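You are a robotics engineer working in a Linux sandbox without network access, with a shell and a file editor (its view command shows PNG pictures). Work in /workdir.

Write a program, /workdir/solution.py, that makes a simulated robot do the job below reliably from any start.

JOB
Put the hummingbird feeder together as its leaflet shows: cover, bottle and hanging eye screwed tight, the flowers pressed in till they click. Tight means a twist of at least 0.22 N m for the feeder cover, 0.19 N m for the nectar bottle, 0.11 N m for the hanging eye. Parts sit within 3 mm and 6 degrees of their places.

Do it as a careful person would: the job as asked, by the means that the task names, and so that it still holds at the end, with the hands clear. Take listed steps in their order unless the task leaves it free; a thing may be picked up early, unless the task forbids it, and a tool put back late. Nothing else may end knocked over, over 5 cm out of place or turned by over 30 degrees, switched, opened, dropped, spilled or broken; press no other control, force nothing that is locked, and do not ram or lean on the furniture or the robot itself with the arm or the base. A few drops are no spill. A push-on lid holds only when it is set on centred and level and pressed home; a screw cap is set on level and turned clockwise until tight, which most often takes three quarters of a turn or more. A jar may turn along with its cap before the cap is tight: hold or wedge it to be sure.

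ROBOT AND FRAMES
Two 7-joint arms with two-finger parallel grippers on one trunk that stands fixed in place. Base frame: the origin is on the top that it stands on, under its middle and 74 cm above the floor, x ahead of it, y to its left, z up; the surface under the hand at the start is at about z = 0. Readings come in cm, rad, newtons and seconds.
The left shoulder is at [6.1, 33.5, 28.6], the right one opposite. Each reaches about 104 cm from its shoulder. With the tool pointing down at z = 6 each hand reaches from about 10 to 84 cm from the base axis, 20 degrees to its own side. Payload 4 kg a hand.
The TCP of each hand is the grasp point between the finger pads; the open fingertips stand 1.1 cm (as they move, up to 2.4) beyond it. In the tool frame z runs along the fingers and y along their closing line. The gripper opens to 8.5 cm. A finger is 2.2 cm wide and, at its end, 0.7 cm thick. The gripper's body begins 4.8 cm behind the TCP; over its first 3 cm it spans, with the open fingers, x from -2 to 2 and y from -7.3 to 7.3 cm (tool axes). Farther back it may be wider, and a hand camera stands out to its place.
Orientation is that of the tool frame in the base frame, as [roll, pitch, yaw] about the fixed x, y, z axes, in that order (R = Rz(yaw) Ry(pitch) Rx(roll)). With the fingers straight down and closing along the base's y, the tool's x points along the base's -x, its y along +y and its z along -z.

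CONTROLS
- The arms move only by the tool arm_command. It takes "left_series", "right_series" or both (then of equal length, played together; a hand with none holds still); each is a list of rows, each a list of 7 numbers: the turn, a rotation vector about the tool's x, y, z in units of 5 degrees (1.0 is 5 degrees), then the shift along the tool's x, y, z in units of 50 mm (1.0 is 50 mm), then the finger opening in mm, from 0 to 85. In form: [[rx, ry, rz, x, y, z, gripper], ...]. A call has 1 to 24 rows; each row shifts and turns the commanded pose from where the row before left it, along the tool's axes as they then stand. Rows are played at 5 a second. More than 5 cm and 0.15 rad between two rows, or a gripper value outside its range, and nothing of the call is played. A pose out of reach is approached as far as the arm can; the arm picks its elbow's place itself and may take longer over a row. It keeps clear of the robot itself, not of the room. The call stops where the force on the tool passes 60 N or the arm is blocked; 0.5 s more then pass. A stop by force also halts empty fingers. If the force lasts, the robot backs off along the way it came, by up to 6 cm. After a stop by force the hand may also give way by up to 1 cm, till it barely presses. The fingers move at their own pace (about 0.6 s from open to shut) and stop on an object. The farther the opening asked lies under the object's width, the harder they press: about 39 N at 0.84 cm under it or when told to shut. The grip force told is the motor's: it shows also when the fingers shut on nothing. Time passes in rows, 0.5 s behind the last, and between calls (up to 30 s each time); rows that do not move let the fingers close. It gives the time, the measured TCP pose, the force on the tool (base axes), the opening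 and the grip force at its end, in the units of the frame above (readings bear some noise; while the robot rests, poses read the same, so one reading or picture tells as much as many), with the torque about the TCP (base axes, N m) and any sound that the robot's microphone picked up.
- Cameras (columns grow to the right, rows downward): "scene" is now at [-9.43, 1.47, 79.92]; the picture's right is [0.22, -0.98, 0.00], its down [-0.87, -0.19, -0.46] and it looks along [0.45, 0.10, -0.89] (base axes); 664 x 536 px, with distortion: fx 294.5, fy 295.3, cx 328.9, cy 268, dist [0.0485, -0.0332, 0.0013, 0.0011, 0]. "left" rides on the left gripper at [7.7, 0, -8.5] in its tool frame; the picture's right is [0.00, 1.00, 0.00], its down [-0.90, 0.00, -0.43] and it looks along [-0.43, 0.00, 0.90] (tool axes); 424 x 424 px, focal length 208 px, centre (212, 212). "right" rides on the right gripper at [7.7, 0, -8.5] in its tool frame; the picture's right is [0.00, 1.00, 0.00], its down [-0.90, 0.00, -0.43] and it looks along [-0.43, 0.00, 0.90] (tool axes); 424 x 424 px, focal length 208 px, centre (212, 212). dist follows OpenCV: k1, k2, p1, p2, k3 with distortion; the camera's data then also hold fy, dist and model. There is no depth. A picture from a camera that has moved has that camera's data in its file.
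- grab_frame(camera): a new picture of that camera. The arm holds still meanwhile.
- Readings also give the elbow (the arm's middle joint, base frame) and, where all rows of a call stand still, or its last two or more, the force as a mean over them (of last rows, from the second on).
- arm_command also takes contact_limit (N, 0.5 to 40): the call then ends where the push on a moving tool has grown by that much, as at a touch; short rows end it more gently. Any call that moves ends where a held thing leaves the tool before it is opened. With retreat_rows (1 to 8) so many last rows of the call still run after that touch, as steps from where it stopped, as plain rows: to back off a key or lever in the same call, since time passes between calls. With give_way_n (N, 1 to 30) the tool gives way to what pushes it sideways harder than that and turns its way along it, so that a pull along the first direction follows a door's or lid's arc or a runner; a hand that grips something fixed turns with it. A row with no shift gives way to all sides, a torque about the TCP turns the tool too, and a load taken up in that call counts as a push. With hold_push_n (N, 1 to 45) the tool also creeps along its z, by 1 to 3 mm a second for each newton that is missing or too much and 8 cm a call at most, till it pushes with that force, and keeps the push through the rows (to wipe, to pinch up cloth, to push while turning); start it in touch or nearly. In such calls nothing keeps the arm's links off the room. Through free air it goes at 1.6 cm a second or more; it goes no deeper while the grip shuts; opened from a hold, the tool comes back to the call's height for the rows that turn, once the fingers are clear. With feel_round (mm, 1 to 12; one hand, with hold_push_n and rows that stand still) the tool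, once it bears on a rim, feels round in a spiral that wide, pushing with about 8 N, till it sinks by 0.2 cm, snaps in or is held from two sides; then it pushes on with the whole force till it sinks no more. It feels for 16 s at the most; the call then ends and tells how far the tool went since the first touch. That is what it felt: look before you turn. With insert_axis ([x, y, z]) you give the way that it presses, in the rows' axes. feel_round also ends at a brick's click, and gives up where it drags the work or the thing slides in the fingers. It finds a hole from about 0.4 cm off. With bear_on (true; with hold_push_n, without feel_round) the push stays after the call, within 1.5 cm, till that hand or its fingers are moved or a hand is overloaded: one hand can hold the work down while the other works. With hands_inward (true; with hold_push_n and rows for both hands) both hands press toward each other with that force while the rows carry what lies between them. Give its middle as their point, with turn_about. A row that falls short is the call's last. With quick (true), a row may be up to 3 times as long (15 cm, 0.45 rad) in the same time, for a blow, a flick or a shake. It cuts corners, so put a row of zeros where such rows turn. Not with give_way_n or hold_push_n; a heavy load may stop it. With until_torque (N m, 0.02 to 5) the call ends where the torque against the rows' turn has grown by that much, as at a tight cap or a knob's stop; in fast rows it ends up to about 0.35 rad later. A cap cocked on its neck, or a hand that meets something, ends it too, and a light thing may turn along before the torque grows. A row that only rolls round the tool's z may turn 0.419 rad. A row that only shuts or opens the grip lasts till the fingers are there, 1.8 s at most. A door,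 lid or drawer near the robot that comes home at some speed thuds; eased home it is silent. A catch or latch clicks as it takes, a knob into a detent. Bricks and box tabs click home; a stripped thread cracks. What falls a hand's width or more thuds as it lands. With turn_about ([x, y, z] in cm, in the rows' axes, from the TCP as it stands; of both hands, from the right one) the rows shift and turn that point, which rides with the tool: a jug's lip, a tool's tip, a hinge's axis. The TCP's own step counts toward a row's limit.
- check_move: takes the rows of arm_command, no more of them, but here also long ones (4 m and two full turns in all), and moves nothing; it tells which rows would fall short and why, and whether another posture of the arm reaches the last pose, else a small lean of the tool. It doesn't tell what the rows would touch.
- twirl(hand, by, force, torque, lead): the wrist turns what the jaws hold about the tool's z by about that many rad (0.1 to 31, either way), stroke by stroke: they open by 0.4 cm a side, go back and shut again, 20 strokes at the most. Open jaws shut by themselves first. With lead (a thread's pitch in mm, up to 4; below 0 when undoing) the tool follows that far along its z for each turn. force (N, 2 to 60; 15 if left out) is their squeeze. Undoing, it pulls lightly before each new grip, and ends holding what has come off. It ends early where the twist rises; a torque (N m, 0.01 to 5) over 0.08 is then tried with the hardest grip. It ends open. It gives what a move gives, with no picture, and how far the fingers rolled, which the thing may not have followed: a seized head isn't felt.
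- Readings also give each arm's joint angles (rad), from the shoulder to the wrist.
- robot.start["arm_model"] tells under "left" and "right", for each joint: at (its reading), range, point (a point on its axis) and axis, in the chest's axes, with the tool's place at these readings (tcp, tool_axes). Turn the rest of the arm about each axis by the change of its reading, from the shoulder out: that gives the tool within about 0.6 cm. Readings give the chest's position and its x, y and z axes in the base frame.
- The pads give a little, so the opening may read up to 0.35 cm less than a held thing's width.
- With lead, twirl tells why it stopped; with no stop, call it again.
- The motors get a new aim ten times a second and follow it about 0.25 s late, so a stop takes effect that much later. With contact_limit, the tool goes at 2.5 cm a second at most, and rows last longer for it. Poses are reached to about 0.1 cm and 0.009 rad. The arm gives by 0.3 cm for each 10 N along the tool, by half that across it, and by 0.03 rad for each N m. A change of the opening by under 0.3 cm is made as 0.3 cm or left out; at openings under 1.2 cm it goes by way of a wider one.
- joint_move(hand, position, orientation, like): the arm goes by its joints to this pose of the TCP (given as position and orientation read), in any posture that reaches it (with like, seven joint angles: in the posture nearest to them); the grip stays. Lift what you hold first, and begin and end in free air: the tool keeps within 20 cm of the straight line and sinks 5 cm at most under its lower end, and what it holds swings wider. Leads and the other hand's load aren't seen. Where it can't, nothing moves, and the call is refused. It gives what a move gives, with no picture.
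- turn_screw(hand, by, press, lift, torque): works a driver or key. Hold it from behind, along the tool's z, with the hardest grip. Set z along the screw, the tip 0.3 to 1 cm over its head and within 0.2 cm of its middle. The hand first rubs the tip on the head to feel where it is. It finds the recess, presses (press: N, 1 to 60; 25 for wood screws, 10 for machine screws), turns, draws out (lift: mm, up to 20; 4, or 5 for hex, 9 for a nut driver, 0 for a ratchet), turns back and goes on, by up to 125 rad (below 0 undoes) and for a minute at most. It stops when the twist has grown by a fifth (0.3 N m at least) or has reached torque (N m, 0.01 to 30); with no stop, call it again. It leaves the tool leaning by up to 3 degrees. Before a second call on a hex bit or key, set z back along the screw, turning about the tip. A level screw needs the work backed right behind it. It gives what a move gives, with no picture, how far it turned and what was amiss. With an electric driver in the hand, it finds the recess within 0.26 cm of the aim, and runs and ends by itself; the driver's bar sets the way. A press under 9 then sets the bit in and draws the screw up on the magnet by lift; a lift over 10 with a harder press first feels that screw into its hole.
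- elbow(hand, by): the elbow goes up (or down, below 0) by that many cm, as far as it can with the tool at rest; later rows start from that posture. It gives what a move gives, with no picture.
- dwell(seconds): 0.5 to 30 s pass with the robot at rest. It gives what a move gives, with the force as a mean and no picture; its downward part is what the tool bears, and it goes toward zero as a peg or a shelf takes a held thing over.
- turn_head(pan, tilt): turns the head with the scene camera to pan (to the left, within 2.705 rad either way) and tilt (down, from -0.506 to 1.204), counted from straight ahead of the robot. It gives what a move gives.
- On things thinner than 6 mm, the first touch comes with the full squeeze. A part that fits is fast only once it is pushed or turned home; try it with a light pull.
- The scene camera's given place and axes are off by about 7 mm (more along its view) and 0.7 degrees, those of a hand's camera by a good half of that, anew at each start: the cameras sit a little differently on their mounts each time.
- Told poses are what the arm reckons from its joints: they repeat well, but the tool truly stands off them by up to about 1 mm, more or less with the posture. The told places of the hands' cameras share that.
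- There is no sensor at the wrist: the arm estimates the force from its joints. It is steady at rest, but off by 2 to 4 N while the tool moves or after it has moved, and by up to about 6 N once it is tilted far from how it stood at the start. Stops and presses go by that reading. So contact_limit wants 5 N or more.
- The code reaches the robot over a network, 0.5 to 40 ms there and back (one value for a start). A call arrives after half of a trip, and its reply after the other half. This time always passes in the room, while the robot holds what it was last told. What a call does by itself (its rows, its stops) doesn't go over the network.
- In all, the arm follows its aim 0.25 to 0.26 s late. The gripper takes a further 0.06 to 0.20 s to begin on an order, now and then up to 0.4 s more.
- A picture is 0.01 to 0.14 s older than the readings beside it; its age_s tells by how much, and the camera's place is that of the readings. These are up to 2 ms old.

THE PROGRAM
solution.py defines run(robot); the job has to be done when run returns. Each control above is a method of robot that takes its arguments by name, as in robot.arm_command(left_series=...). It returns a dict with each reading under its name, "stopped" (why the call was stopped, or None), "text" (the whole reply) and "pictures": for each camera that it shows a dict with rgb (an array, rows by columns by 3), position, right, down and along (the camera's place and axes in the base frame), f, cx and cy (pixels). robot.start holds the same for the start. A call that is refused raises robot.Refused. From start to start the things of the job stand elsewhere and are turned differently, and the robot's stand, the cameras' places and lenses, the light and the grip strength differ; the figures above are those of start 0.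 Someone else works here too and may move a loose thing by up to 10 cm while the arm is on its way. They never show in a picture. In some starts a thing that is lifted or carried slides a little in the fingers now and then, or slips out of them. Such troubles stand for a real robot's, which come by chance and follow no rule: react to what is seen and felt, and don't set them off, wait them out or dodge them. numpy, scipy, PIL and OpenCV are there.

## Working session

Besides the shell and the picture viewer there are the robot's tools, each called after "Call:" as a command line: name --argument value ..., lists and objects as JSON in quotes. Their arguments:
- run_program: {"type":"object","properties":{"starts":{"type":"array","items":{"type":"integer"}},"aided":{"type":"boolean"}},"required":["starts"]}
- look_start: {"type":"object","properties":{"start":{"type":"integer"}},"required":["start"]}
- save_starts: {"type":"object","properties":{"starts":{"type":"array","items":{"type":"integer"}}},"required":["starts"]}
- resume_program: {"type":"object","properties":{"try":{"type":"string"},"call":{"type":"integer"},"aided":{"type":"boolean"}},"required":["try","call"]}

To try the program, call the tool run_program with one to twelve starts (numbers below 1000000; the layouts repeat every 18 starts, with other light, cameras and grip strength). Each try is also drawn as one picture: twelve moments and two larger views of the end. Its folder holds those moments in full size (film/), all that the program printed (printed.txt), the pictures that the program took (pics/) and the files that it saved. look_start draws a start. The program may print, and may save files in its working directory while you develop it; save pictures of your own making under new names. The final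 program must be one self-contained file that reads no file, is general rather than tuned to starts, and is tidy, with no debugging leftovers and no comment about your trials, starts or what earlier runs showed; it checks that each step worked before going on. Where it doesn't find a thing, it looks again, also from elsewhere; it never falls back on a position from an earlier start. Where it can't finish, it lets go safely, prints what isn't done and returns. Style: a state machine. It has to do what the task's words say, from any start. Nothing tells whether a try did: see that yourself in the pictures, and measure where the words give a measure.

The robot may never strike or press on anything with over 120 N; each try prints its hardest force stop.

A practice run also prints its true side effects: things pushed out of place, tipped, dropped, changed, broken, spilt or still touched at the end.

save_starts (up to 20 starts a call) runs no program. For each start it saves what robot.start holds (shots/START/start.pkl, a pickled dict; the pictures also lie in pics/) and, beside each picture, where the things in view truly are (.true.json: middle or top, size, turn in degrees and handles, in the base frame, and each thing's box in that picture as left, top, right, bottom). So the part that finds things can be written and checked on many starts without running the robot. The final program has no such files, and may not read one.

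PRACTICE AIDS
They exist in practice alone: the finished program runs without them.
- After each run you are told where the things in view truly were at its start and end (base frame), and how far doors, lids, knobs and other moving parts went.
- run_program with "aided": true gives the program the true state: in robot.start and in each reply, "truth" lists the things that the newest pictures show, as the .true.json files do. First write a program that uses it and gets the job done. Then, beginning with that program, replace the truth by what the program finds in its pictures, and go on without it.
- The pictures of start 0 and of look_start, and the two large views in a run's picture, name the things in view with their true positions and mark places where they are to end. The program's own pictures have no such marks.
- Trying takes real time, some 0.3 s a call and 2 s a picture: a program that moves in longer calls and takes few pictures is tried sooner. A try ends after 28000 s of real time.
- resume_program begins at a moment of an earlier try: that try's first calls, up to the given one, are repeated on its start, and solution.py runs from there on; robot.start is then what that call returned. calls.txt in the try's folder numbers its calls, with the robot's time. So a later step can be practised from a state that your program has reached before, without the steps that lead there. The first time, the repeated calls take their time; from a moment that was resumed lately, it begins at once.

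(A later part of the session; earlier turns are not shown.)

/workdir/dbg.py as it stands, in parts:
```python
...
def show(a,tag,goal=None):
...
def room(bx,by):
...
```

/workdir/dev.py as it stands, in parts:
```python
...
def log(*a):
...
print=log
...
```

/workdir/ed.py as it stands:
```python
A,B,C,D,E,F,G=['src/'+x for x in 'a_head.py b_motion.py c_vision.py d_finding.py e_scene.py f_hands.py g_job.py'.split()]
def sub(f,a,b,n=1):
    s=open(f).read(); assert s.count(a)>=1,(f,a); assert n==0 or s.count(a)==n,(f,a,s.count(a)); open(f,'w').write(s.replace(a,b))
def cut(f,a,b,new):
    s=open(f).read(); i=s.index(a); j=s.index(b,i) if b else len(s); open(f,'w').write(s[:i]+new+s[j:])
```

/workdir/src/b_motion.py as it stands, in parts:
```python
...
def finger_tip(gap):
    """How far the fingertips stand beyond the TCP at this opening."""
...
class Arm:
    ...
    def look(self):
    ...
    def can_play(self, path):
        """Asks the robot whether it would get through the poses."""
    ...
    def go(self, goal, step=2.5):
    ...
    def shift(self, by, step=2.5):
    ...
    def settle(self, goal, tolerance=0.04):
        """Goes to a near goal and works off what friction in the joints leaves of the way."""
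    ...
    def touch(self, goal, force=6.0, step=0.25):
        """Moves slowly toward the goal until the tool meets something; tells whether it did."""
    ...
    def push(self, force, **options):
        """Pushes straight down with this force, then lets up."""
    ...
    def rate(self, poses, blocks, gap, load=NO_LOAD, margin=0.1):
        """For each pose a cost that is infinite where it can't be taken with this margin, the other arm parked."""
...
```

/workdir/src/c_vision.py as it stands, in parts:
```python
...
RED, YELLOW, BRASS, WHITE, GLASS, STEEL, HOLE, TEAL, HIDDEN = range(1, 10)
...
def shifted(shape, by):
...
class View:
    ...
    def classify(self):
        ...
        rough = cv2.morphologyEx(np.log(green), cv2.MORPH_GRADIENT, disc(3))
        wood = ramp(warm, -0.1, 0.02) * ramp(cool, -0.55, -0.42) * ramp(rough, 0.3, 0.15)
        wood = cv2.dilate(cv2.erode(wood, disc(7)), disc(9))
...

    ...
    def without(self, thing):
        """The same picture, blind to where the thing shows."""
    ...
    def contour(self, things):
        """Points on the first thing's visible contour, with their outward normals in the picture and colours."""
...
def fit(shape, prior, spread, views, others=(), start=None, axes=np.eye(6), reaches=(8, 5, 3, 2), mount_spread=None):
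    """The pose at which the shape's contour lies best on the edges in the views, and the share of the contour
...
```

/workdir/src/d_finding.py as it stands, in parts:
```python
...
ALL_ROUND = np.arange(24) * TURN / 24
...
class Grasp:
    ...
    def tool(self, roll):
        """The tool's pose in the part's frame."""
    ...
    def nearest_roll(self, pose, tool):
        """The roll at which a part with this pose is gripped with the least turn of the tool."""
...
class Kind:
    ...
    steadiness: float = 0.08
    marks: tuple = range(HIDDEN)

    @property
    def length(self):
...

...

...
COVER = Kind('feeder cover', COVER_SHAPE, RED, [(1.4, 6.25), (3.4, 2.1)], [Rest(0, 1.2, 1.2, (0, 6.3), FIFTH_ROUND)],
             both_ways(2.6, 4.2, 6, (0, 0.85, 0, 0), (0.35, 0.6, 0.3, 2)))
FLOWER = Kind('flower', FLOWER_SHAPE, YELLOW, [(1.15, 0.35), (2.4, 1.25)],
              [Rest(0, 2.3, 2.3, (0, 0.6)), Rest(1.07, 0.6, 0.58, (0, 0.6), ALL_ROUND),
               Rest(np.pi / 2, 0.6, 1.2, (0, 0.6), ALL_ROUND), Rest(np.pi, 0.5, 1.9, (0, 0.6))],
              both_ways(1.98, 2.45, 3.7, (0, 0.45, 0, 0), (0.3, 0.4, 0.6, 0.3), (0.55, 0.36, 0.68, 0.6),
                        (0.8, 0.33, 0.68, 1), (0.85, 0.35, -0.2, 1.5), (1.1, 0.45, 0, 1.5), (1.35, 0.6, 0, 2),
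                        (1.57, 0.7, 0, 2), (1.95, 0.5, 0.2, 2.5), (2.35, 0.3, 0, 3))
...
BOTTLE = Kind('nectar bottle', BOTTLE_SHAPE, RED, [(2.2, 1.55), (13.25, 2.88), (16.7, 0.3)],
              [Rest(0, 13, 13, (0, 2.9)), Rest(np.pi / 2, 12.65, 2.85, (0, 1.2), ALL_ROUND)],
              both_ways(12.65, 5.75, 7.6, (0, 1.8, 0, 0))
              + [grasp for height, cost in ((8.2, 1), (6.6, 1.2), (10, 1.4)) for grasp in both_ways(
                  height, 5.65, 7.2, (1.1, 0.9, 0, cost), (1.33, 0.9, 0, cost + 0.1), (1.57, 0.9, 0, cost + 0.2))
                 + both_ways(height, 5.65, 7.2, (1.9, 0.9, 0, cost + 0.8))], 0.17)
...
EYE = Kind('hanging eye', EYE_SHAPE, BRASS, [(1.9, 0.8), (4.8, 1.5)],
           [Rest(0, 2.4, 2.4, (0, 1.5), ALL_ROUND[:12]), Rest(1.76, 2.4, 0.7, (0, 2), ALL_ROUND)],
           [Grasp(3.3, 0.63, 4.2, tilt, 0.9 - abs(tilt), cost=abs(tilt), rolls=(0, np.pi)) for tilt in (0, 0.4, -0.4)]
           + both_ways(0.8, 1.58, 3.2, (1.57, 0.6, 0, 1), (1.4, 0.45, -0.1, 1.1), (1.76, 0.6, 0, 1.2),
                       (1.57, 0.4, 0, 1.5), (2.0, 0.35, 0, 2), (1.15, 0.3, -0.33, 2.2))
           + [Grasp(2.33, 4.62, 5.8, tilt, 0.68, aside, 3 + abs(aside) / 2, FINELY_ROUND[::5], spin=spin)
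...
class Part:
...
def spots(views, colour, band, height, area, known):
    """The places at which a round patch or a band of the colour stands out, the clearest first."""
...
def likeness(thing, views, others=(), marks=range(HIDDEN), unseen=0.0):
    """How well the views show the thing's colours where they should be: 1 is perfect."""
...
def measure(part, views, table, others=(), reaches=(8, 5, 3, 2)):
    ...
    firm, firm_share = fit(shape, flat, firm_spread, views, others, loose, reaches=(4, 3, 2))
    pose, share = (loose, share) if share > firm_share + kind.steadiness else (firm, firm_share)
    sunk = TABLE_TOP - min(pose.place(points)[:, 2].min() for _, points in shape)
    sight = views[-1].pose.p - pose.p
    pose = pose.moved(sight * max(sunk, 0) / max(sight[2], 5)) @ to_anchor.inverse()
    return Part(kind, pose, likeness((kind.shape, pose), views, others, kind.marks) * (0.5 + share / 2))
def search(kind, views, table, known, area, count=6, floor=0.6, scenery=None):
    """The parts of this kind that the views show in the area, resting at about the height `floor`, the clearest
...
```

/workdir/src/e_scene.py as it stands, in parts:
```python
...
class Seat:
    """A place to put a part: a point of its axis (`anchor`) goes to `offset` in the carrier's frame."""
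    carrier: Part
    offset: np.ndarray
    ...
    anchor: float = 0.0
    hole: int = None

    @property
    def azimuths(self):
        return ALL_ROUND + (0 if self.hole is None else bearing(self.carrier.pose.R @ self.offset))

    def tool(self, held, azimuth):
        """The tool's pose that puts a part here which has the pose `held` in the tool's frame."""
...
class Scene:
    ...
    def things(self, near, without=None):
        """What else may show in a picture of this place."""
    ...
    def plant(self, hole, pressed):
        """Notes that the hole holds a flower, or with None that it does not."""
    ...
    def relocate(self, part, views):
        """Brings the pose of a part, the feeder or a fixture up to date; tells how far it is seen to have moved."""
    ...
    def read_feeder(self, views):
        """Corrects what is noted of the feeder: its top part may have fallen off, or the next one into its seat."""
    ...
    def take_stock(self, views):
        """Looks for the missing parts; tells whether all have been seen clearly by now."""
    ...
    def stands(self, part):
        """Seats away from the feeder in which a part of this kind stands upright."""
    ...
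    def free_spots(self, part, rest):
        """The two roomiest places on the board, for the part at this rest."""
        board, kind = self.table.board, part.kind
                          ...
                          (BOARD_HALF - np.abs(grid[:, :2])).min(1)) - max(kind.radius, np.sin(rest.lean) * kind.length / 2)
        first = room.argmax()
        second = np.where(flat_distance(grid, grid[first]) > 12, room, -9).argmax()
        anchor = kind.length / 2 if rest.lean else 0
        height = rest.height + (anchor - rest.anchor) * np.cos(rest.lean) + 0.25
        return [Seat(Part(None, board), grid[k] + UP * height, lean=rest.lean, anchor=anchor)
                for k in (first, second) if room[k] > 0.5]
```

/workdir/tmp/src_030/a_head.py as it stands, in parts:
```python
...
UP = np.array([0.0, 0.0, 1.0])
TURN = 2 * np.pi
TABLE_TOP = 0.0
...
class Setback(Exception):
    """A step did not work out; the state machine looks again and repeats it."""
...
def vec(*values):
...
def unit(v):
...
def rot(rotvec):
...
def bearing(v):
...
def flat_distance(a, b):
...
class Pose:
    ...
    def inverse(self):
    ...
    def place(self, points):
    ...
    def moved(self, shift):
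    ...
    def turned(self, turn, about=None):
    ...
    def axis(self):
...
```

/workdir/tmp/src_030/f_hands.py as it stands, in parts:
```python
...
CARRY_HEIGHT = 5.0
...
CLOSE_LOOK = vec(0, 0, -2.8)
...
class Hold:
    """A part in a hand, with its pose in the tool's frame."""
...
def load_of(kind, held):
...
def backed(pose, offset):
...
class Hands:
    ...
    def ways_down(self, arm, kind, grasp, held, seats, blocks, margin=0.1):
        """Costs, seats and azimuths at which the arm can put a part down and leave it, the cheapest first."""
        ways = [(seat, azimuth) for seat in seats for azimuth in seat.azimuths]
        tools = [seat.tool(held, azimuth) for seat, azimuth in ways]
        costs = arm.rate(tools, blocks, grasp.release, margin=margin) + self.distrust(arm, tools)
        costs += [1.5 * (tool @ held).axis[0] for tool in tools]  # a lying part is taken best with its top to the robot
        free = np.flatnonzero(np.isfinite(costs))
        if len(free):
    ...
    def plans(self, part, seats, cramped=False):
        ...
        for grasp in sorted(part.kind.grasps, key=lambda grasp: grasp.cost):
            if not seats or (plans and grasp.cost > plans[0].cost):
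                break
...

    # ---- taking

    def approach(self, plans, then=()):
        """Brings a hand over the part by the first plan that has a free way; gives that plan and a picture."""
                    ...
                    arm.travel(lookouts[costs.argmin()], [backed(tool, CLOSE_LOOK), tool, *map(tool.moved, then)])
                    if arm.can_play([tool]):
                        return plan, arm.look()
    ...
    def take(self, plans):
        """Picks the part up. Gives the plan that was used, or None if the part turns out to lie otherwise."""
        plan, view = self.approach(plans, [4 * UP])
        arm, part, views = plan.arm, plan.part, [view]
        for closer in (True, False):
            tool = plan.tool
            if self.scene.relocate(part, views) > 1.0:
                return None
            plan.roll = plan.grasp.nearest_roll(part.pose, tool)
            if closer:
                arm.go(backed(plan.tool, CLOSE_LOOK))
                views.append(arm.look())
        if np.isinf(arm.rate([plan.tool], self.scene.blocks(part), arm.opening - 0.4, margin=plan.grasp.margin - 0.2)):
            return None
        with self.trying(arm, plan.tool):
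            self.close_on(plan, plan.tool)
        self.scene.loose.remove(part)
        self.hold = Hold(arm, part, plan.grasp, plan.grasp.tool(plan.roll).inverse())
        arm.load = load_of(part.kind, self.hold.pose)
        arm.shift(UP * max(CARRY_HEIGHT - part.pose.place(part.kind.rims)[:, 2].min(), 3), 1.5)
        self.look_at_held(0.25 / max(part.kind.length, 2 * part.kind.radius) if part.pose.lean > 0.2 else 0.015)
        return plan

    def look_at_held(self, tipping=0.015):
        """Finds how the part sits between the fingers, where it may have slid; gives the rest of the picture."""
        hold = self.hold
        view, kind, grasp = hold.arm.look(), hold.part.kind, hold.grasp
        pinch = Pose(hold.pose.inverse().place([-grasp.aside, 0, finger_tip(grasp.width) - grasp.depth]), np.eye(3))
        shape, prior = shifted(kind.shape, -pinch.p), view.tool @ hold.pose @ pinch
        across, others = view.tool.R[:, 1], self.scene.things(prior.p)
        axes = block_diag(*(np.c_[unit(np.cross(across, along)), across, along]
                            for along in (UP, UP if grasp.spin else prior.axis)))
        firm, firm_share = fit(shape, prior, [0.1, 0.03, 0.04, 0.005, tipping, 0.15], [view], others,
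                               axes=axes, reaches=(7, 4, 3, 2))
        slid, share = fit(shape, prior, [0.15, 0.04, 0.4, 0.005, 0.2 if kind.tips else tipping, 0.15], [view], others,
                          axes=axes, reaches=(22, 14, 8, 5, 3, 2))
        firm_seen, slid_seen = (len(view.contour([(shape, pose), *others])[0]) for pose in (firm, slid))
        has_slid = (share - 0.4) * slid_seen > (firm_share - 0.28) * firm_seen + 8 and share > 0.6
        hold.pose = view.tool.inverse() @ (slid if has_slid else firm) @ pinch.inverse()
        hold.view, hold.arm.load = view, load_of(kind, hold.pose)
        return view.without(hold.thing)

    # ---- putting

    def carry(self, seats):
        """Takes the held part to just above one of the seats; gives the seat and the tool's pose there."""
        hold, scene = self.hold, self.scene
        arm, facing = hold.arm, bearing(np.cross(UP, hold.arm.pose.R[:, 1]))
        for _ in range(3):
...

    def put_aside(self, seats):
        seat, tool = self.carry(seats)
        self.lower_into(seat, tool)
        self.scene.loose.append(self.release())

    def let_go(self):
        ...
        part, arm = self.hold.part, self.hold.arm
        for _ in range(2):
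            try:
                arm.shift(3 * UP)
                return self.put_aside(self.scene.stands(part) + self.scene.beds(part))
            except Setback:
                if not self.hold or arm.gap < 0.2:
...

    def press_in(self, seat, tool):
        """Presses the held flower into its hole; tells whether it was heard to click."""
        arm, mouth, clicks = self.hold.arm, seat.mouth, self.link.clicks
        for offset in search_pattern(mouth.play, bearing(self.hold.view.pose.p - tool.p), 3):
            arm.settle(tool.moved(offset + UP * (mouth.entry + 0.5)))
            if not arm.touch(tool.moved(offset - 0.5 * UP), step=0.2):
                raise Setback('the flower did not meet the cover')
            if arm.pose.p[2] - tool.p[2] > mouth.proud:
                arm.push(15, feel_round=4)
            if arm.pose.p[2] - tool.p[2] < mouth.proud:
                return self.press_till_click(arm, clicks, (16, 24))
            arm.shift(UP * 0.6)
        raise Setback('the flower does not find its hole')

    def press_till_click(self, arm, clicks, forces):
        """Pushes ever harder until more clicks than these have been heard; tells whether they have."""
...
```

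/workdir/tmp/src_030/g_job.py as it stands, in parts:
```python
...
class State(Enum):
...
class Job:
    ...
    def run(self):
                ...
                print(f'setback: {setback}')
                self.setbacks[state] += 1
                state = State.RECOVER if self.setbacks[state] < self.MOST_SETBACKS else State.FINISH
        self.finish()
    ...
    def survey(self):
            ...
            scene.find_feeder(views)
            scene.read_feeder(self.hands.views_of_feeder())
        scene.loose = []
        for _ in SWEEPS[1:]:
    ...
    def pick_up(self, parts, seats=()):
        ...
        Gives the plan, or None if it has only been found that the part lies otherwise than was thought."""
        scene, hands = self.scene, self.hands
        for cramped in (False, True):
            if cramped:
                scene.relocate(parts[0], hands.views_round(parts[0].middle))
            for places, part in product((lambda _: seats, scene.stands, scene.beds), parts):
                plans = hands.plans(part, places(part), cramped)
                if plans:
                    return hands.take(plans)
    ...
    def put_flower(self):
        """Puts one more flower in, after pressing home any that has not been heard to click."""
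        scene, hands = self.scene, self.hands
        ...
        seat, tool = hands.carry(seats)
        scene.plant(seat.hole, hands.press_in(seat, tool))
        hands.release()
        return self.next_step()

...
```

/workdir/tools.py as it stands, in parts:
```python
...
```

View /workdir/tmp/a.png

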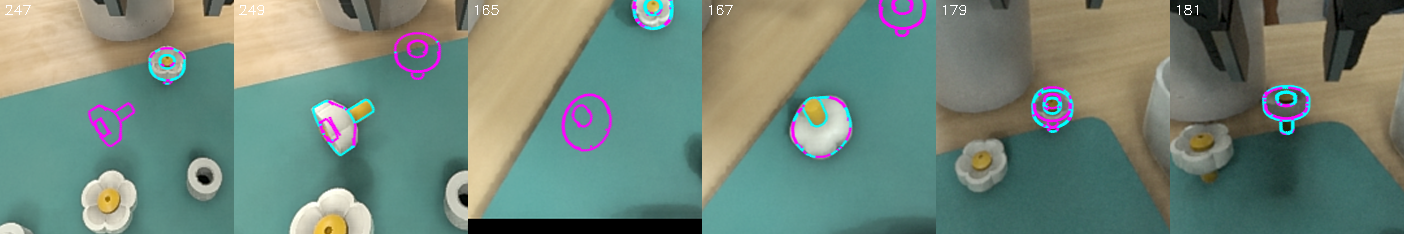

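```bash
cd /workdir && cat > e.py <<'E'
from ed import *
sub(D,'''    pose, share = (loose, share) if share > firm_share + kind.steadiness else (firm, firm_share)
''','''    if share < firm_share + kind.steadiness * (1 if np.linalg.norm(loose.axis - firm.axis) > 0.1 else 2):
        loose, share = firm, firm_share
''')
sub(D,'''    sunk = TABLE_TOP - min(pose.place(points)[:, 2].min() for _, points in shape)
    sight = views[-1].pose.p - pose.p
    pose = pose.moved(sight''','''    sunk = TABLE_TOP - min(loose.place(points)[:, 2].min() for _, points in shape)
    sight = views[-1].pose.p - loose.p
    pose = loose.moved(sight''')
cut(F,"    def look_at_held(","    # ---- putting",'''    def look_at_held(self, tipping=0.015):
        """Finds how the part sits between the fingers, where it may have slid or tipped round their closing line;
        the more it would have moved, the more clearly that has to show. Gives the rest of the picture."""
        hold = self.hold
        view, kind, grasp = hold.arm.look(), hold.part.kind, hold.grasp
        pinch = Pose(hold.pose.inverse().place([-grasp.aside, 0, finger_tip(grasp.width) - grasp.depth]), np.eye(3))
        shape, prior = shifted(kind.shape, -pinch.p), view.tool @ hold.pose @ pinch
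        across, others = view.tool.R[:, 1], self.scene.things(prior.p)
        axes = block_diag(*(np.c_[unit(np.cross(across, along)), across, along]
                            for along in (UP, UP if grasp.spin else prior.axis)))

        def fitted(spread, turn=0.0, reaches=(22, 14, 8, 5, 3, 2)):
            pose, share = fit(shape, prior.turned(across * turn), spread, [view], others, axes=axes, reaches=reaches)
            return pose, share, len(view.contour([(shape, pose), *others])[0])

        best, best_share, best_seen = fitted([0.1, 0.03, 0.04, 0.005, tipping, 0.15], reaches=(7, 4, 3, 2))
        for pose, share, seen in [fitted([0.15, 0.04, 0.4, 0.005, tipping, 0.15])] + [
                fitted([0.15, 0.04, 0.4, 0.005, 0.2, 0.15], turn) for turn in kind.swivels]:
            if share > 0.6 and (share - 0.4) * seen > (best_share - 0.28) * best_seen + 8:
                best, best_share, best_seen = pose, share, seen
        hold.pose = view.tool.inverse() @ best @ pinch.inverse()
        hold.view, hold.arm.load = view, load_of(kind, hold.pose)
        return view.without(hold.thing)

''')
sub(D,"    marks: tuple = range(HIDDEN)\n","    marks: tuple = range(HIDDEN)\n    swivels: tuple = (0.0,)\n")
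sub(D,"0.3, 0.15)","0.3, 0.15, swivels=(0, 0.5, -0.5, 1, -1))")
E
python3 e.py; cat > bh.py <<'E'
# benchmark of look_at_held: python3 bh.py name RUN...
from vu import *
import re
name=sys.argv[1]; kind=[k for n,k in KINDS.items() if name in n][0]; tot=0; E=[]
class A: pass
for r in [os.path.basename(d) for p in sys.argv[2:] for d in sorted(glob.glob('runs/'+p+'*'))]:
    if not os.path.exists(rd(r)+'/log.txt'): continue
    L=open(rd(r)+'/log.txt').read().split('\n'); plan=None
    for i,l in enumerate(L):
        if ' plan ' in l: plan=l; h=None
        if 'held '+name not in l or 'ERR' not in l: continue
        n=int(l[1:].split()[0]); v=lv(r,n); s=scene_of(r,n); s.loose=[p for p in s.loose if p.kind is not kind]
        if h is None:
            tilt,hh=map(float,re.search(r'tilt (\S+) h (\S+)',plan).groups())
            g=min(kind.grasps,key=lambda g:abs(g.tilt-tilt)+abs(g.height-hh))
            h=Hands.__new__(Hands); h.scene=s; a=A(); first=True
            class H(Hold):
                thing=property(lambda self:(kind.shape,self.view.tool@self.pose))
            rolls=g.rolls if kind is EYE or kind is COVER else g.rolls[:1]
            h.hold=H(a,Part(kind,None),g,max((g.tool(x).inverse() for x in rolls),key=lambda q:likeness((kind.shape,v.tool@q),[v])))
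        a.look=lambda:v; w=v.tool@h.hold.pose
        h.look_at_held(*([0.25/max(kind.length,2*kind.radius)] if first and w.lean>.2 else [])); first=False
        w=v.tool@h.hold.pose; mid=w.place(UP*kind.length/2); t=min(tr(v,name),key=lambda t:np.linalg.norm(mid-t['centre']))
        old=np.linalg.norm(vec(*re.search(r'ERR \[(.*?)\]',l).group(1).split())); e=np.linalg.norm(mid-t['centre']); ol=float(re.search(r'lean (\d+)',l).group(1)); E.append((old,e))
        lim=3 if kind is BOTTLE else 6
        if e>.33 or old>.33 or abs(np.degrees(w.lean)-t['tilt'])>lim or abs(ol-t['tilt'])>lim: print(r,n,'true',t['tilt'],'old %.2f %.0f'%(old,ol),'new %.2f %.0f'%(e,np.degrees(w.lean)),flush=True)
print(name,len(E),np.median(E,0),np.percentile(E,90,0))
E
(timeout 550 python3 bh.py flower 030 029 028 > tmp/bf1.txt 2>&1 & (for k in bottle moat eye; do timeout 180 python3 bh.py $k 030 029 028; done) > tmp/bf2.txt 2>&1; wait); cat tmp/bf1.txt tmp/bf2.txt
```

```text
030_start31 218 true 1 old 0.13 0 new 0.21 9
030_start31 221 true 1 old 0.08 0 new 0.19 8
030_start31 223 true 0 old 0.16 0 new 0.25 8
030_start41 270 true 1 old 0.05 0 new 0.23 13
030_start41 323 true 61 old 1.27 0 new 0.83 29
030_start41 326 true 61 old 1.24 0 new 0.80 29
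030_start41 328 true 61 old 1.48 0 new 0.78 29
030_start41 568 true 24 old 0.69 0 new 0.48 15
030_start41 571 true 24 old 0.67 0 new 0.51 15
030_start41 573 true 24 old 0.77 0 new 0.58 15
029_start23 348 true 0 old 0.10 0 new 0.37 28
029_start23 352 true 0 old 0.08 0 new 0.41 27
029_start23 354 true 0 old 0.07 0 new 0.46 27
029_start28 165 true 0 old 0.15 0 new 0.26 13
029_start30 227 true 2 old 0.14 0 new 0.22 14
028_start1 294 true 1 old 0.40 0 new 0.39 1
028_start10 235 true 1 old 0.06 0 new 0.17 12
028_start10 237 true 0 old 0.11 0 new 0.22 12
028_start10 290 true 0 old 0.04 0 new 0.07 7
028_start10 295 true 1 old 0.14 1 new 0.16 7
028_start11 812 true 61 old 0.30 61 new 0.39 73
028_start11 815 true 1 old 0.21 0 new 0.33 12
028_start11 817 true 1 old 0.18 0 new 0.32 12
028_start2 214 true 1 old 0.33 0 new 0.31 6
028_start2 300 true 0 old 0.10 0 new 0.12 8
flower 324 [0.12 0.12] [0.22 0.24]
030_start32 290 true 1 old 0.38 1 new 0.38 1
030_start32 292 true 0 old 0.78 8 new 0.61 5
028_start10 324 true 1 old 0.34 2 new 0.14 2
028_start11 846 true 90 old 0.24 95 new 0.09 91
028_start11 926 true 1 old 0.45 1 new 0.29 1
028_start11 928 true 1 old 0.41 0 new 0.24 1
028_start2 326 true 90 old 0.27 94 new 0.20 91
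028_start2 331 true 4 old 0.27 0 new 0.18 2
028_start2 333 true 4 old 0.32 0 new 0.18 2
bottle 56 [0.15 0.14] [0.32 0.23]
030_start31 346 true 0 old 0.48 4 new 0.07 0
029_start29 499 true 0 old 0.26 1 new 0.54 3
moat 46 [0.11 0.1 ] [0.15 0.15]
030_start32 657 true 1 old 0.31 0 new 0.33 0
029_start29 552 true 88 old 0.16 102 new 0.31 99
029_start29 557 true 14 old 0.23 12 new 0.19 3
029_start29 559 true 2 old 0.19 0 new 0.14 9
029_start30 403 true 101 old 0.20 101 new 0.30 108
029_start30 406 true 1 old 0.17 0 new 0.40 8
029_start30 408 true 1 old 0.17 1 new 0.43 8
eye 41 [0.09 0.1 ] [0.19 0.3 ]
```

```bash
cd /workdir && cat > e.py <<'E'
from ed import *
s=open('bh.py').read()
s=s.replace("class A: pass","class A: pass\nimport vu; of=vu.fit; FL=[]\ndef ff(shape,*a,**k):\n    p,sh=of(shape,*a,**k); FL.append('%.2f/%d/%.0f'%(sh,len(a[2][0].contour([(shape,p),*a[3]])[0]),np.degrees(p.lean))); return p,sh\nvu.fit=ff")
s=s.replace("a.look=lambda:v;","a.look=lambda:v; FL.clear();").replace("np.degrees(w.lean)),flush=True)","np.degrees(w.lean)),*FL,flush=True)")
s=s.replace("E.append((old,e))","E.append((old,e,float(FL[0][:4])))").replace("np.percentile(E,90,0))","np.percentile(E,90,0),np.percentile(np.array(E)[:,2],[0,2,5,10,25]))")
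open('bh.py','w').write(s)
E
python3 e.py; (timeout 550 python3 bh.py flower 030 029 028 > tmp/bf1.txt 2>&1 & (for k in bottle moat eye; do timeout 180 python3 bh.py $k 030 029 028; done) > tmp/bf2.txt 2>&1; wait); cat tmp/bf1.txt tmp/bf2.txt | sed 's/_start/ /' | awk '{k=$1 $2; if(k!=p||$4=="true"&&$5>20||c<1){print; c=(k==p)?c+1:0} p=k}' | cut -c1-150
```

```text
030 31 218 true 1 old 0.13 0 new 0.21 9 0.65/115/0 0.70/114/0 0.76/111/0 0.69/117/4 0.83/107/6 0.17/77/78 0.86/112/9
030 31 221 true 1 old 0.08 0 new 0.19 8 0.89/132/8 0.89/135/8 0.81/129/3 0.72/134/2 0.87/133/7 0.64/136/8 0.89/135/9
030 41 270 true 1 old 0.05 0 new 0.23 13 0.69/129/0 0.65/132/0 0.72/126/3 0.60/133/4 0.85/136/13 0.04/83/69 0.80/141/16
030 41 323 true 61 old 1.27 0 new 0.83 29 0.54/120/0 0.52/118/0 0.72/140/29 0.74/139/28 0.76/139/30 0.24/114/25 0.85/124/55
030 41 326 true 61 old 1.24 0 new 0.80 29 0.71/139/29 0.75/138/29 0.77/137/30 0.81/130/40 0.89/124/56 0.82/129/41 0.88/112/68
030 41 328 true 61 old 1.48 0 new 0.78 29 0.78/134/29 0.77/134/29 0.78/132/29 0.88/122/48 0.90/112/58 0.77/134/28 0.88/105/65
030 41 568 true 24 old 0.69 0 new 0.48 15 0.67/134/0 0.70/137/0 0.75/136/1 0.67/138/4 0.74/136/5 0.65/140/11 0.86/143/15
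030 41 571 true 24 old 0.67 0 new 0.51 15 0.72/141/15 0.72/140/15 0.72/132/7 0.74/133/6 0.63/150/35 0.66/139/11 0.78/134/17
030 41 573 true 24 old 0.77 0 new 0.58 15 0.80/140/15 0.79/139/15 0.80/136/9 0.80/129/9 0.63/152/35 0.66/139/15 0.78/140/17
029 23 348 true 0 old 0.10 0 new 0.37 28 0.67/136/0 0.69/135/0 0.77/146/16 0.76/146/15 0.82/149/28 0.66/126/9 0.83/143/28
029 23 352 true 0 old 0.08 0 new 0.41 27 0.77/140/27 0.74/146/27 0.71/149/17 0.76/141/5 0.71/144/19 0.69/147/15 0.73/139/29
029 28 165 true 0 old 0.15 0 new 0.26 13 0.79/125/0 0.83/125/0 0.87/128/4 0.84/130/1 0.92/137/13 0.66/132/9 0.86/136/16
029 30 227 true 2 old 0.14 0 new 0.22 14 0.79/127/0 0.84/125/0 0.84/125/1 0.78/133/5 0.92/141/14 0.07/77/63 0.81/140/20
028 1 294 true 1 old 0.40 0 new 0.39 1 0.70/106/1 0.72/106/1 0.81/123/23 0.74/135/36 0.77/113/8 0.75/135/37 0.67/101/5
028 10 235 true 1 old 0.06 0 new 0.17 12 0.76/123/0 0.83/124/0 0.85/127/4 0.77/129/3 0.92/132/12 0.04/76/68 0.90/137/18
028 10 237 true 0 old 0.11 0 new 0.22 12 0.82/134/12 0.82/136/12 0.84/137/13 0.83/124/6 0.75/142/29 0.83/124/2 0.78/142/33
028 11 812 true 61 old 0.30 61 new 0.39 73 0.46/99/73 0.47/95/68 0.47/95/74 0.55/74/81 0.48/93/70 0.35/90/97 0.49/120/59
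028 11 815 true 1 old 0.21 0 new 0.33 12 0.46/93/12 0.46/93/12 0.59/99/50 0.63/93/42 0.55/77/25 0.40/102/58 0.46/130/14
028 2 214 true 1 old 0.33 0 new 0.31 6 0.80/136/6 0.80/136/6 0.77/140/6 0.67/126/4 0.48/81/42 0.40/92/52 0.56/136/11
028 2 300 true 0 old 0.10 0 new 0.12 8 0.47/132/0 0.49/126/0 0.51/126/4 0.48/124/5 0.53/125/3 0.27/107/48 0.78/139/8
flower 324 [0.12 0.12 0.8 ] [0.22 0.24 0.87] [0.26 0.46 0.56 0.64 0.74]
030 32 290 true 1 old 0.38 1 new 0.38 1 0.82/467/1 0.73/468/1 0.69/468/2
030 32 292 true 0 old 0.78 8 new 0.61 5 0.42/476/0 0.62/468/5 0.70/456/8
028 10 324 true 1 old 0.34 2 new 0.14 2 0.67/654/2 0.63/664/0 0.62/658/0
028 11 846 true 90 old 0.24 95 new 0.09 91 0.73/225/91 0.73/228/91 0.71/223/91
028 11 926 true 1 old 0.45 1 new 0.29 1 0.82/508/1 0.82/504/1 0.82/511/1
028 2 326 true 90 old 0.27 94 new 0.20 91 0.88/241/91 0.92/242/90 0.92/243/91
028 2 331 true 4 old 0.27 0 new 0.18 2 0.54/244/2 0.57/244/2 0.58/244/2
bottle 56 [0.15 0.14 0.73] [0.32 0.23 0.84] [0.2  0.34 0.4  0.54 0.66]
030 31 346 true 0 old 0.48 4 new 0.07 0 0.37/93/0 0.59/97/0 0.59/94/3
029 29 499 true 0 old 0.26 1 new 0.54 3 0.57/80/1 0.76/81/0 0.82/77/3
moat 46 [0.11 0.1  0.99] [0.15 0.15 1.  ] [0.37 0.55 0.74 0.87 0.95]
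030 32 657 true 1 old 0.31 0 new 0.33 0 0.68/163/0 0.65/159/0 0.69/154/3
029 29 552 true 88 old 0.16 102 new 0.31 99 0.49/50/99 0.51/52/97 0.57/53/91
029 29 557 true 14 old 0.23 12 new 0.19 3 0.45/39/3 0.53/45/3 0.70/38/7
029 30 403 true 101 old 0.20 101 new 0.30 108 0.68/33/108 0.79/33/106 0.76/33/112
029 30 406 true 1 old 0.17 0 new 0.40 8 0.72/33/8 0.74/38/8 0.33/35/24
eye 41 [0.09 0.1  0.86] [0.19 0.3  0.97] [0.45 0.48 0.51 0.58 0.68]
```

```bash
cd /workdir && cat > e.py <<'E'
from ed import *
sub(D,"    swivels: tuple = (0.0,)\n","")
sub(D,"0.3, 0.15, swivels=(0, 0.5, -0.5, 1, -1))","0.3, 0.15)")
sub(F,"    def look_at_held(self, tipping=0.015):","    def look_at_held(self):")
cut(F,"        def fitted(spread","        hold.pose = view.tool.inverse() @ best",'''        hangs_straight = hold.view is not None and grasp.tilt == grasp.outward == 0
        lay_aslant = hold.view is None and prior.lean > 0.2
        tipping = 0.25 / max(kind.length, 2 * kind.radius) if lay_aslant else 0.004 if hangs_straight else 0.015

        def fitted(spread, reaches=(22, 14, 8, 5, 3, 2)):
            pose, share = fit(shape, prior, spread, [view], others, axes=axes, reaches=reaches)
            return pose, share, len(view.contour([(shape, pose), *others])[0])

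        best, best_share, best_seen = fitted([0.1, 0.03, 0.04, 0.005, tipping, 0.15], (7, 4, 3, 2))
        for freedom in (tipping,) if hangs_straight or kind is FLOWER else (tipping, 0.2):
            pose, share, seen = fitted([0.15, 0.04, 0.4, 0.005, freedom, 0.15])
            if share > 0.6 and (share - 0.4) * seen > (best_share - 0.28) * best_seen + 8:
                best, best_share, best_seen = pose, share, seen
''')
# take: every failure counts against the pose
cut(F,"        plan, view = self.approach(plans, [4 * UP])","    def look_at_held(",'''        plan, view = self.approach(plans, [4 * UP])
        arm, part, views = plan.arm, plan.part, [view]
        with self.trying(arm, plan.tool):
            for closer in (True, False):
                tool = plan.tool
                if self.scene.relocate(part, views) > 1.0:
                    return None
                plan.roll = plan.grasp.nearest_roll(part.pose, tool)
                if closer:
                    arm.go(backed(plan.tool, CLOSE_LOOK))
                    views.append(arm.look())
            blocks, margin = self.scene.blocks(part), plan.grasp.margin - 0.2
            if np.isinf(arm.rate([plan.tool], blocks, arm.opening - 0.4, margin=margin)):
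                self.failures.append((arm, plan.tool))
                return None
            self.close_on(plan, plan.tool)
            self.scene.loose.remove(part)
            self.hold = Hold(arm, part, plan.grasp, plan.grasp.tool(plan.roll).inverse())
            arm.load = load_of(part.kind, self.hold.pose)
            arm.shift(UP * max(CARRY_HEIGHT - part.pose.place(part.kind.rims)[:, 2].min(), 3), 1.5)
        self.look_at_held()
        return plan

''')
sub(F,"if arm.can_play([tool]):","if arm.can_play([tool, *map(tool.moved, then)]):")
# beds with a look ahead
sub(F,"        costs += [1.5 * (tool @ held).axis[0] for tool in tools]  # a lying part is taken best with its top to the robot\n",
"        costs += [seat.toll(tool @ held) for (seat, _), tool in zip(ways, tools)]\n")
sub(F,'''    # ---- taking

    def approach''','''    def beds(self, part, seats):
        """Seats in which the part lies on its side, with what it costs to take it from there to one of `seats`."""
        kind, beds, blocks = part.kind, self.scene.beds(part), self.scene.blocks(part)
        poses = [bed.pose(angle) for bed in beds for angle in ALL_ROUND]
        tolls = np.full(len(poses), 9.0)
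        for arm, grasp in product(self.arms, kind.grasps) if beds and seats else ():
            for cost, _, _ in self.ways_down(arm, kind, grasp, grasp.tool(0).inverse(), seats, blocks)[:1]:
                for roll in [roll for roll in grasp.rolls if abs(np.cos(roll)) < 0.01]:
                    tools = [pose @ grasp.tool(roll) for pose in poses]
                    tolls = np.minimum(tolls, cost + grasp.cost + arm.rate(tools, blocks, grasp.opening))
        tolls = tolls.reshape(len(beds), len(ALL_ROUND))
        tolls = np.mean([np.roll(tolls, k, 1) for k in range(-2, 3)], 0)
        return [replace(bed, tolls=row - tolls.min()) for bed, row in zip(beds, tolls)]

    # ---- taking

    def approach''')
sub(E,'''    """A place to put a part: a point of its axis (`anchor`) goes to `offset` in the carrier's frame."""''','''    """A place to put a part: a point of its axis (`anchor`) goes to `offset` in the carrier's frame.
    `tolls` tell for each heading of a lying part how hard it is to go on from there."""''')
sub(E,'''    hole: int = None

''','''    hole: int = None
    tolls: np.ndarray = (0.0,)

''')
sub(E,'''    def tool(self, held, azimuth):''','''    def toll(self, pose):
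        return self.tolls[round(bearing(pose.axis) / TURN * len(self.tolls)) % len(self.tolls)]

    def pose(self, angle):
        """The pose of a part that lies here with its top toward this angle."""
        R = rot(UP * (angle + np.pi / 2)) @ rot([self.lean, 0, 0])
        return Pose(self.carrier.pose.place(self.offset) - R[:, 2] * self.anchor, R)

    def tool(self, held, azimuth):''')
cut(E,"        first = room.argmax()","        anchor = kind",'''        spots = []
        while len(spots) < 4 and room.max() > (2.5 if spots else 0.5):
            spots.append(grid[room.argmax()])
            room[flat_distance(grid, spots[-1]) < 10] = 0
''')
cut(E,"        return [Seat(Part(None, board), grid[k]",None,'''        return [Seat(Part(None, board), spot + UP * height, lean=rest.lean, anchor=anchor) for spot in spots]


''')
sub(E,"The two roomiest places","The roomiest places")
sub(F,'''        seat, tool = self.carry(seats)
        self.lower_into(seat, tool)
        self.scene.loose''','''        seat, tool = self.carry(seats)
        self.failures.append((self.hold.arm, tool))
        self.lower_into(seat, tool)
        self.scene.loose''')
sub(F,'''    def put_aside(self, seats):
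''','''    def put_aside(self, seats):
        """Puts the held part down on the way; if that has to be done again, it will be done otherwise."""
''')
sub(F,'''        for _ in range(2):
            try:
                arm.shift(3 * UP)
                return self.put_aside(self.scene.stands(part) + self.scene.beds(part))
''','''        stands = self.scene.stands(part)
        for seats in (stands, self.scene.beds(part) or stands):
            try:
                arm.shift(3 * UP)
                return self.put_aside(seats)
''')
sub(F,'''        ways = [(seat, azimuth) for seat in seats for azimuth in seat.azimuths]
''','''        ways = [(seat, azimuth) for seat in seats for azimuth in seat.azimuths]
        if not ways:
            return []
''')
sub(F,"if not seats or (plans and grasp.cost > plans[0].cost):","if not seats or (plans and grasp.cost > plans[0].cost):")
sub(F," if beds and seats else ():"," if beds else ():")
cut(G,"            for places, part in product(","                if plans:",'''            for places, part in product((lambda _: seats, scene.stands, beds), parts):
                plans = hands.plans(part, places(part), cramped)
''')
sub(G,'''        scene, hands = self.scene, self.hands
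        for cramped in''','''        scene, hands = self.scene, self.hands

        def beds(part):
            return hands.beds(part, [*seats, *scene.stands(part)])

        for cramped in''')
# a flower that does not click is drawn out again
cut(F,"    def press_in(","    def press_till_click",'''    def press_in(self, seat, tool):
        """Presses the held flower into its hole till it clicks."""
        arm, mouth, clicks = self.hold.arm, seat.mouth, self.link.clicks
        for offset in search_pattern(mouth.play, bearing(self.hold.view.pose.p - tool.p), 3):
            arm.settle(tool.moved(offset + UP * (mouth.entry + 0.5)))
            if not arm.touch(tool.moved(offset - 0.5 * UP), step=0.2):
                raise Setback('the flower did not meet the cover')
            if arm.pose.p[2] - tool.p[2] > mouth.proud:
                arm.push(15, feel_round=4)
            if arm.pose.p[2] - tool.p[2] < mouth.proud and self.press_till_click(arm, clicks, (16, 24, 34)):
                return
            arm.shift(UP * (tool.p[2] + mouth.entry + 0.5 - arm.pose.p[2]))
        raise Setback('the flower does not click into its hole')

''')
sub(G,"        scene.plant(seat.hole, hands.press_in(seat, tool))\n","        hands.press_in(seat, tool)\n        scene.plant(seat.hole, True)\n")
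sub(G,"after pressing home any that has not been heard to click","after pressing home any that has dropped into its hole")
# setbacks count per step of progress
sub(G,'''                self.setbacks[state] += 1
                state = State.RECOVER if self.setbacks[state] < self.MOST_SETBACKS else State.FINISH''','''                stage = state, sum(self.scene.flowers.values())
                self.setbacks[stage] += 1
                state = State.RECOVER if self.setbacks[stage] < self.MOST_SETBACKS else State.FINISH''')
s=open('bh.py').read()
s=s.replace("h.look_at_held(*([0.25/max(kind.length,2*kind.radius)] if first and w.lean>.2 else []))","h.look_at_held()")
open('bh.py','w').write(s)
E
python3 e.py; cat > u28.py <<'E'
from vu import *
s=scene_of('030_start47',430); s.table.deck=None; h=hands_of(s,47)
mid=vec(23,-12.1,2.1); R=rot(UP*np.radians(-76))@rot([np.pi/2,0,0]); print(R[:,2])
p=Part(FLOWER,Pose(mid-1.2*R[:,2],R),.6); s.loose=[x for x in s.loose if x.kind is not FLOWER]+[p]
seats=[s.seat(FLOWER,k) for k in range(5) if k not in s.flowers]; print(s.flowers,len(seats),len(s.stands(p)))
t0=time.time(); beds=h.beds(p,seats+s.stands(p)); print(time.time()-t0)
for b in beds: print(b.carrier.pose.place(b.offset),b.lean,''.join(str(min(9,int(x))) for x in b.tolls))
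t0=time.time(); P=h.plans(p,beds); print(time.time()-t0)
for q in P[:3]:
    c,seat,az=h.ways_down(q.arm,FLOWER,q.grasp,q.grasp.tool(0).inverse(),beds,s.blocks(p))[0]; pose=seat.tool(q.grasp.tool(0).inverse(),az)@q.grasp.tool(0).inverse()
    print(q.arm.side,q.grasp.tilt,q.cost,c,pose.p,pose.axis)
    p2=Part(FLOWER,pose.moved(-.25*UP)); s2=copy(s); s2.loose=[p2]; h.scene=s2; print('   next',[(x.arm.side,x.grasp.tilt,round(x.cost,2)) for x in h.plans(p2,seats)[:2]],[(x.arm.side,x.grasp.tilt,round(x.cost,2)) for x in h.plans(p2,s2.stands(p2))[:2]]); h.scene=s
E
python3 u28.py; (timeout 550 python3 bh.py flower 030 029 028 > tmp/bf1.txt 2>&1 & (for k in bottle moat eye; do timeout 180 python3 bh.py $k 030 029 028; done) > tmp/bf2.txt 2>&1; wait); cat tmp/bf1.txt tmp/bf2.txt | sed 's/_start/ /' | awk '{k=$1 $2; if(k!=p||c<1){print; c=(k==p)?c+1:0} p=k}' | cut -c1-150
```

```text
[-0.97 -0.24  0.  ]
{2: True, 3: True, 0: True, 4: True} 1 4
9.851138591766357
[36.85 29.92  2.01] 1.07 000001111100000000000000
[ 22.88 -12.09   2.01] 1.07 000000000111110000000000
[36.87 -6.08  2.04] 1.07 000000000000000000000000
[36.86 19.92  2.02] 1.07 000000000000000000000000
[36.85 29.92  2.35] 1.5707963267948966 333457888754211111111222
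[ 22.87 -12.09   2.35] 1.5707963267948966 111111112457888754311111
[36.87 -6.08  2.37] 1.5707963267948966 554211111111111111111245
[36.86 19.92  2.35] 1.5707963267948966 554212222211222221111245
5.241001844406128
left 1.57 2.6176529545739964 0.2972673367754627 [37.38 30.83  1.44] [-0.44 -0.76  0.48]
   next [('left', 0.55, np.float64(3.06))] [('right', -0.8, np.float64(1.49)), ('right', 0.8, np.float64(1.88))]
left 1.35 2.687114986169873 0.36867497755268236 [36.6  -7.09  1.46] [0.23 0.85 0.48]
   next [('left', -0.8, np.float64(2.41)), ('left', 0.55, np.float64(2.5))] [('right', 0.8, np.float64(1.31)), ('right', -0.8, np.float64(1.59))]
left -1.57 2.7780425752250135 0.23780116794157657 [37.59 30.67  1.44] [-0.62 -0.62  0.48]
   next [('right', 0, np.float64(1.35))] [('right', 0, np.float64(1.12)), ('right', 0.8, np.float64(1.34))]
030 41 323 true 61 old 1.27 0 new 1.28 0 0.54/120/0 0.52/118/0
030 41 326 true 61 old 1.24 0 new 1.50 0 0.48/111/0 0.49/111/0
028 1 294 true 1 old 0.40 0 new 0.39 1 0.70/106/1 0.72/106/1
028 11 812 true 61 old 0.30 61 new 0.39 73 0.46/99/73 0.47/95/68
028 11 815 true 1 old 0.21 0 new 0.33 12 0.46/93/12 0.46/93/12
028 2 214 true 1 old 0.33 0 new 0.31 0 0.64/135/0 0.66/132/0
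flower 324 [0.12 0.12 0.79] [0.22 0.22 0.87] [0.26 0.46 0.53 0.63 0.73]
030 32 290 true 1 old 0.38 1 new 0.39 0 0.82/472/0 0.81/472/0
030 32 292 true 0 old 0.78 8 new 0.14 0 0.43/477/0 0.65/478/0
028 10 324 true 1 old 0.34 2 new 0.14 2 0.67/654/2 0.63/664/0 0.62/658/0
028 11 846 true 90 old 0.24 95 new 0.09 91 0.73/225/91 0.73/228/91 0.71/223/91
028 11 926 true 1 old 0.45 1 new 0.29 1 0.82/508/1 0.82/504/1 0.82/511/1
028 2 326 true 90 old 0.27 94 new 0.20 91 0.88/241/91 0.92/242/90 0.92/243/91
028 2 331 true 4 old 0.27 0 new 0.18 2 0.54/244/2 0.57/244/2 0.58/244/2
bottle 56 [0.15 0.14 0.73] [0.32 0.23 0.84] [0.2  0.34 0.41 0.54 0.66]
030 31 346 true 0 old 0.48 4 new 0.09 0 0.32/94/0 0.57/96/0
moat 46 [0.11 0.1  0.99] [0.15 0.15 1.  ] [0.32 0.54 0.77 0.86 0.95]
030 32 657 true 1 old 0.31 0 new 0.33 0 0.68/163/0 0.65/159/0 0.69/154/3
029 29 552 true 88 old 0.16 102 new 0.31 99 0.49/50/99 0.51/52/97 0.57/53/91
029 29 557 true 14 old 0.23 12 new 0.19 3 0.45/39/3 0.53/45/3 0.70/38/7
029 30 403 true 101 old 0.20 101 new 0.30 108 0.68/33/108 0.79/33/106 0.76/33/112
029 30 406 true 1 old 0.17 0 new 0.40 8 0.72/33/8 0.74/38/8 0.33/35/24
eye 41 [0.09 0.1  0.86] [0.19 0.3  0.97] [0.45 0.48 0.51 0.58 0.68]
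```

```bash
cd /workdir && cat > e.py <<'E'
from ed import *
sub(G,'''            scene.read_feeder(self.hands.views_of_feeder())
        scene.loose = []''','''            close = self.hands.views_of_feeder()
            scene.read_feeder(close)
            views += close
        scene.loose = []''')
E
python3 e.py; cat > u28.py <<'E'
from vu import *
ims=[]
for r,a,b,st in [('030_start41',338,361,407),('030_start41',479,501,542),('030_start41',605,627,671),('030_start34',198,219,219),('030_start47',430,457,457)]:
    s=scene_of(r,st); vs=lvs(r,a,b); s.loose=[]; t0=time.time(); ok=s.take_stock(vs)
    T=[t for v in vs for t in tr(v,'flower')]
    print(r,a,ok,'%.0fs'%(time.time()-t0))
    for p in s.loose:
        if p.kind is FLOWER:
            t=min(T,key=lambda t:np.linalg.norm(p.middle-t['centre'])); print('  ',p.middle,round(np.degrees(p.pose.lean)),round(p.score,2),'true',t['centre'],t['tilt'])
            if flat_distance(p.middle,s.feeder.middle)<10:
                h=hands_of(s,41); seats=[s.seat(FLOWER,k) for k in range(5) if k not in s.flowers]
                for cr in (False,True): print('     plans',[[(x.arm.side,x.grasp.tilt,round(float(x.cost),1)) for x in h.plans(p,S,cr)[:1]] for S in (seats,s.stands(p),s.beds(p))])
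        elif p.score<.5: print('  ',p.kind.name,p.middle,p.score)
E
python3 u28.py
```

```text
030_start41 338 False 12s
   nectar bottle [ 42.42 -24.15   9.24] 0.377898417169091
   hanging eye [ 47.7  -17.63   3.3 ] 0.4450591944236467
   [27.52 15.8   2.44] 12 0.54 true [27.9, 15.7, 2.6] 24
     plans [[], [], []]
     plans [[], [('left', -0.85, 5.2)], [('left', -0.85, 5.2)]]
030_start41 479 False 12s
   nectar bottle [ 42.38 -24.07   9.23] 0.3668110143864453
   hanging eye [ 47.95 -17.77   3.05] 0.49086487736178197
   [27.54 15.79  2.56] 11 0.52 true [27.9, 15.7, 2.6] 24
     plans [[], [], []]
     plans [[('right', 0, 2.3)], [('right', 0, 2.0)], [('right', 0, 2.0)]]
030_start41 605 False 14s
   nectar bottle [ 42.39 -24.1    9.25] 0.3613988793243855
   hanging eye [ 47.83 -17.62   3.29] 0.46976896791046824
   [27.55 13.22  5.74] 62 0.54 true [27.5, 13.3, 5.6] 61
     plans [[('right', -0.8, 2.8)], [('right', 0.8, 1.4)], [('right', 0.8, 1.4)]]
     plans [[('right', -0.8, 2.8)], [('right', 0.8, 1.4)], [('right', 0.8, 1.4)]]
030_start34 198 True 9s
   [15.2   4.02  2.11] 0 0.64 true [15.2, 4.0, 2.1] 0
   [13.4  33.04  1.24] 0 0.62 true [13.5, 33.0, 1.2] 0
   [16.43 25.71  2.13] 0 0.58 true [16.5, 25.7, 2.1] 0
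   [17.51 39.73  2.08] 0 0.53 true [17.6, 39.7, 2.1] 0
030_start47 430 True 8s
   nectar bottle [ 46.14 -18.88   3.75] 0.401061049742091
   [ 23.01 -12.16   2.1 ] 90 0.61 true [23.1, -12.1, 2.1] 90
```

```bash
cd /workdir && python3 build.py dev 4 && python3 -m pyflakes solution.py | head
```

```text
python3.13: No module named pyflakes
```

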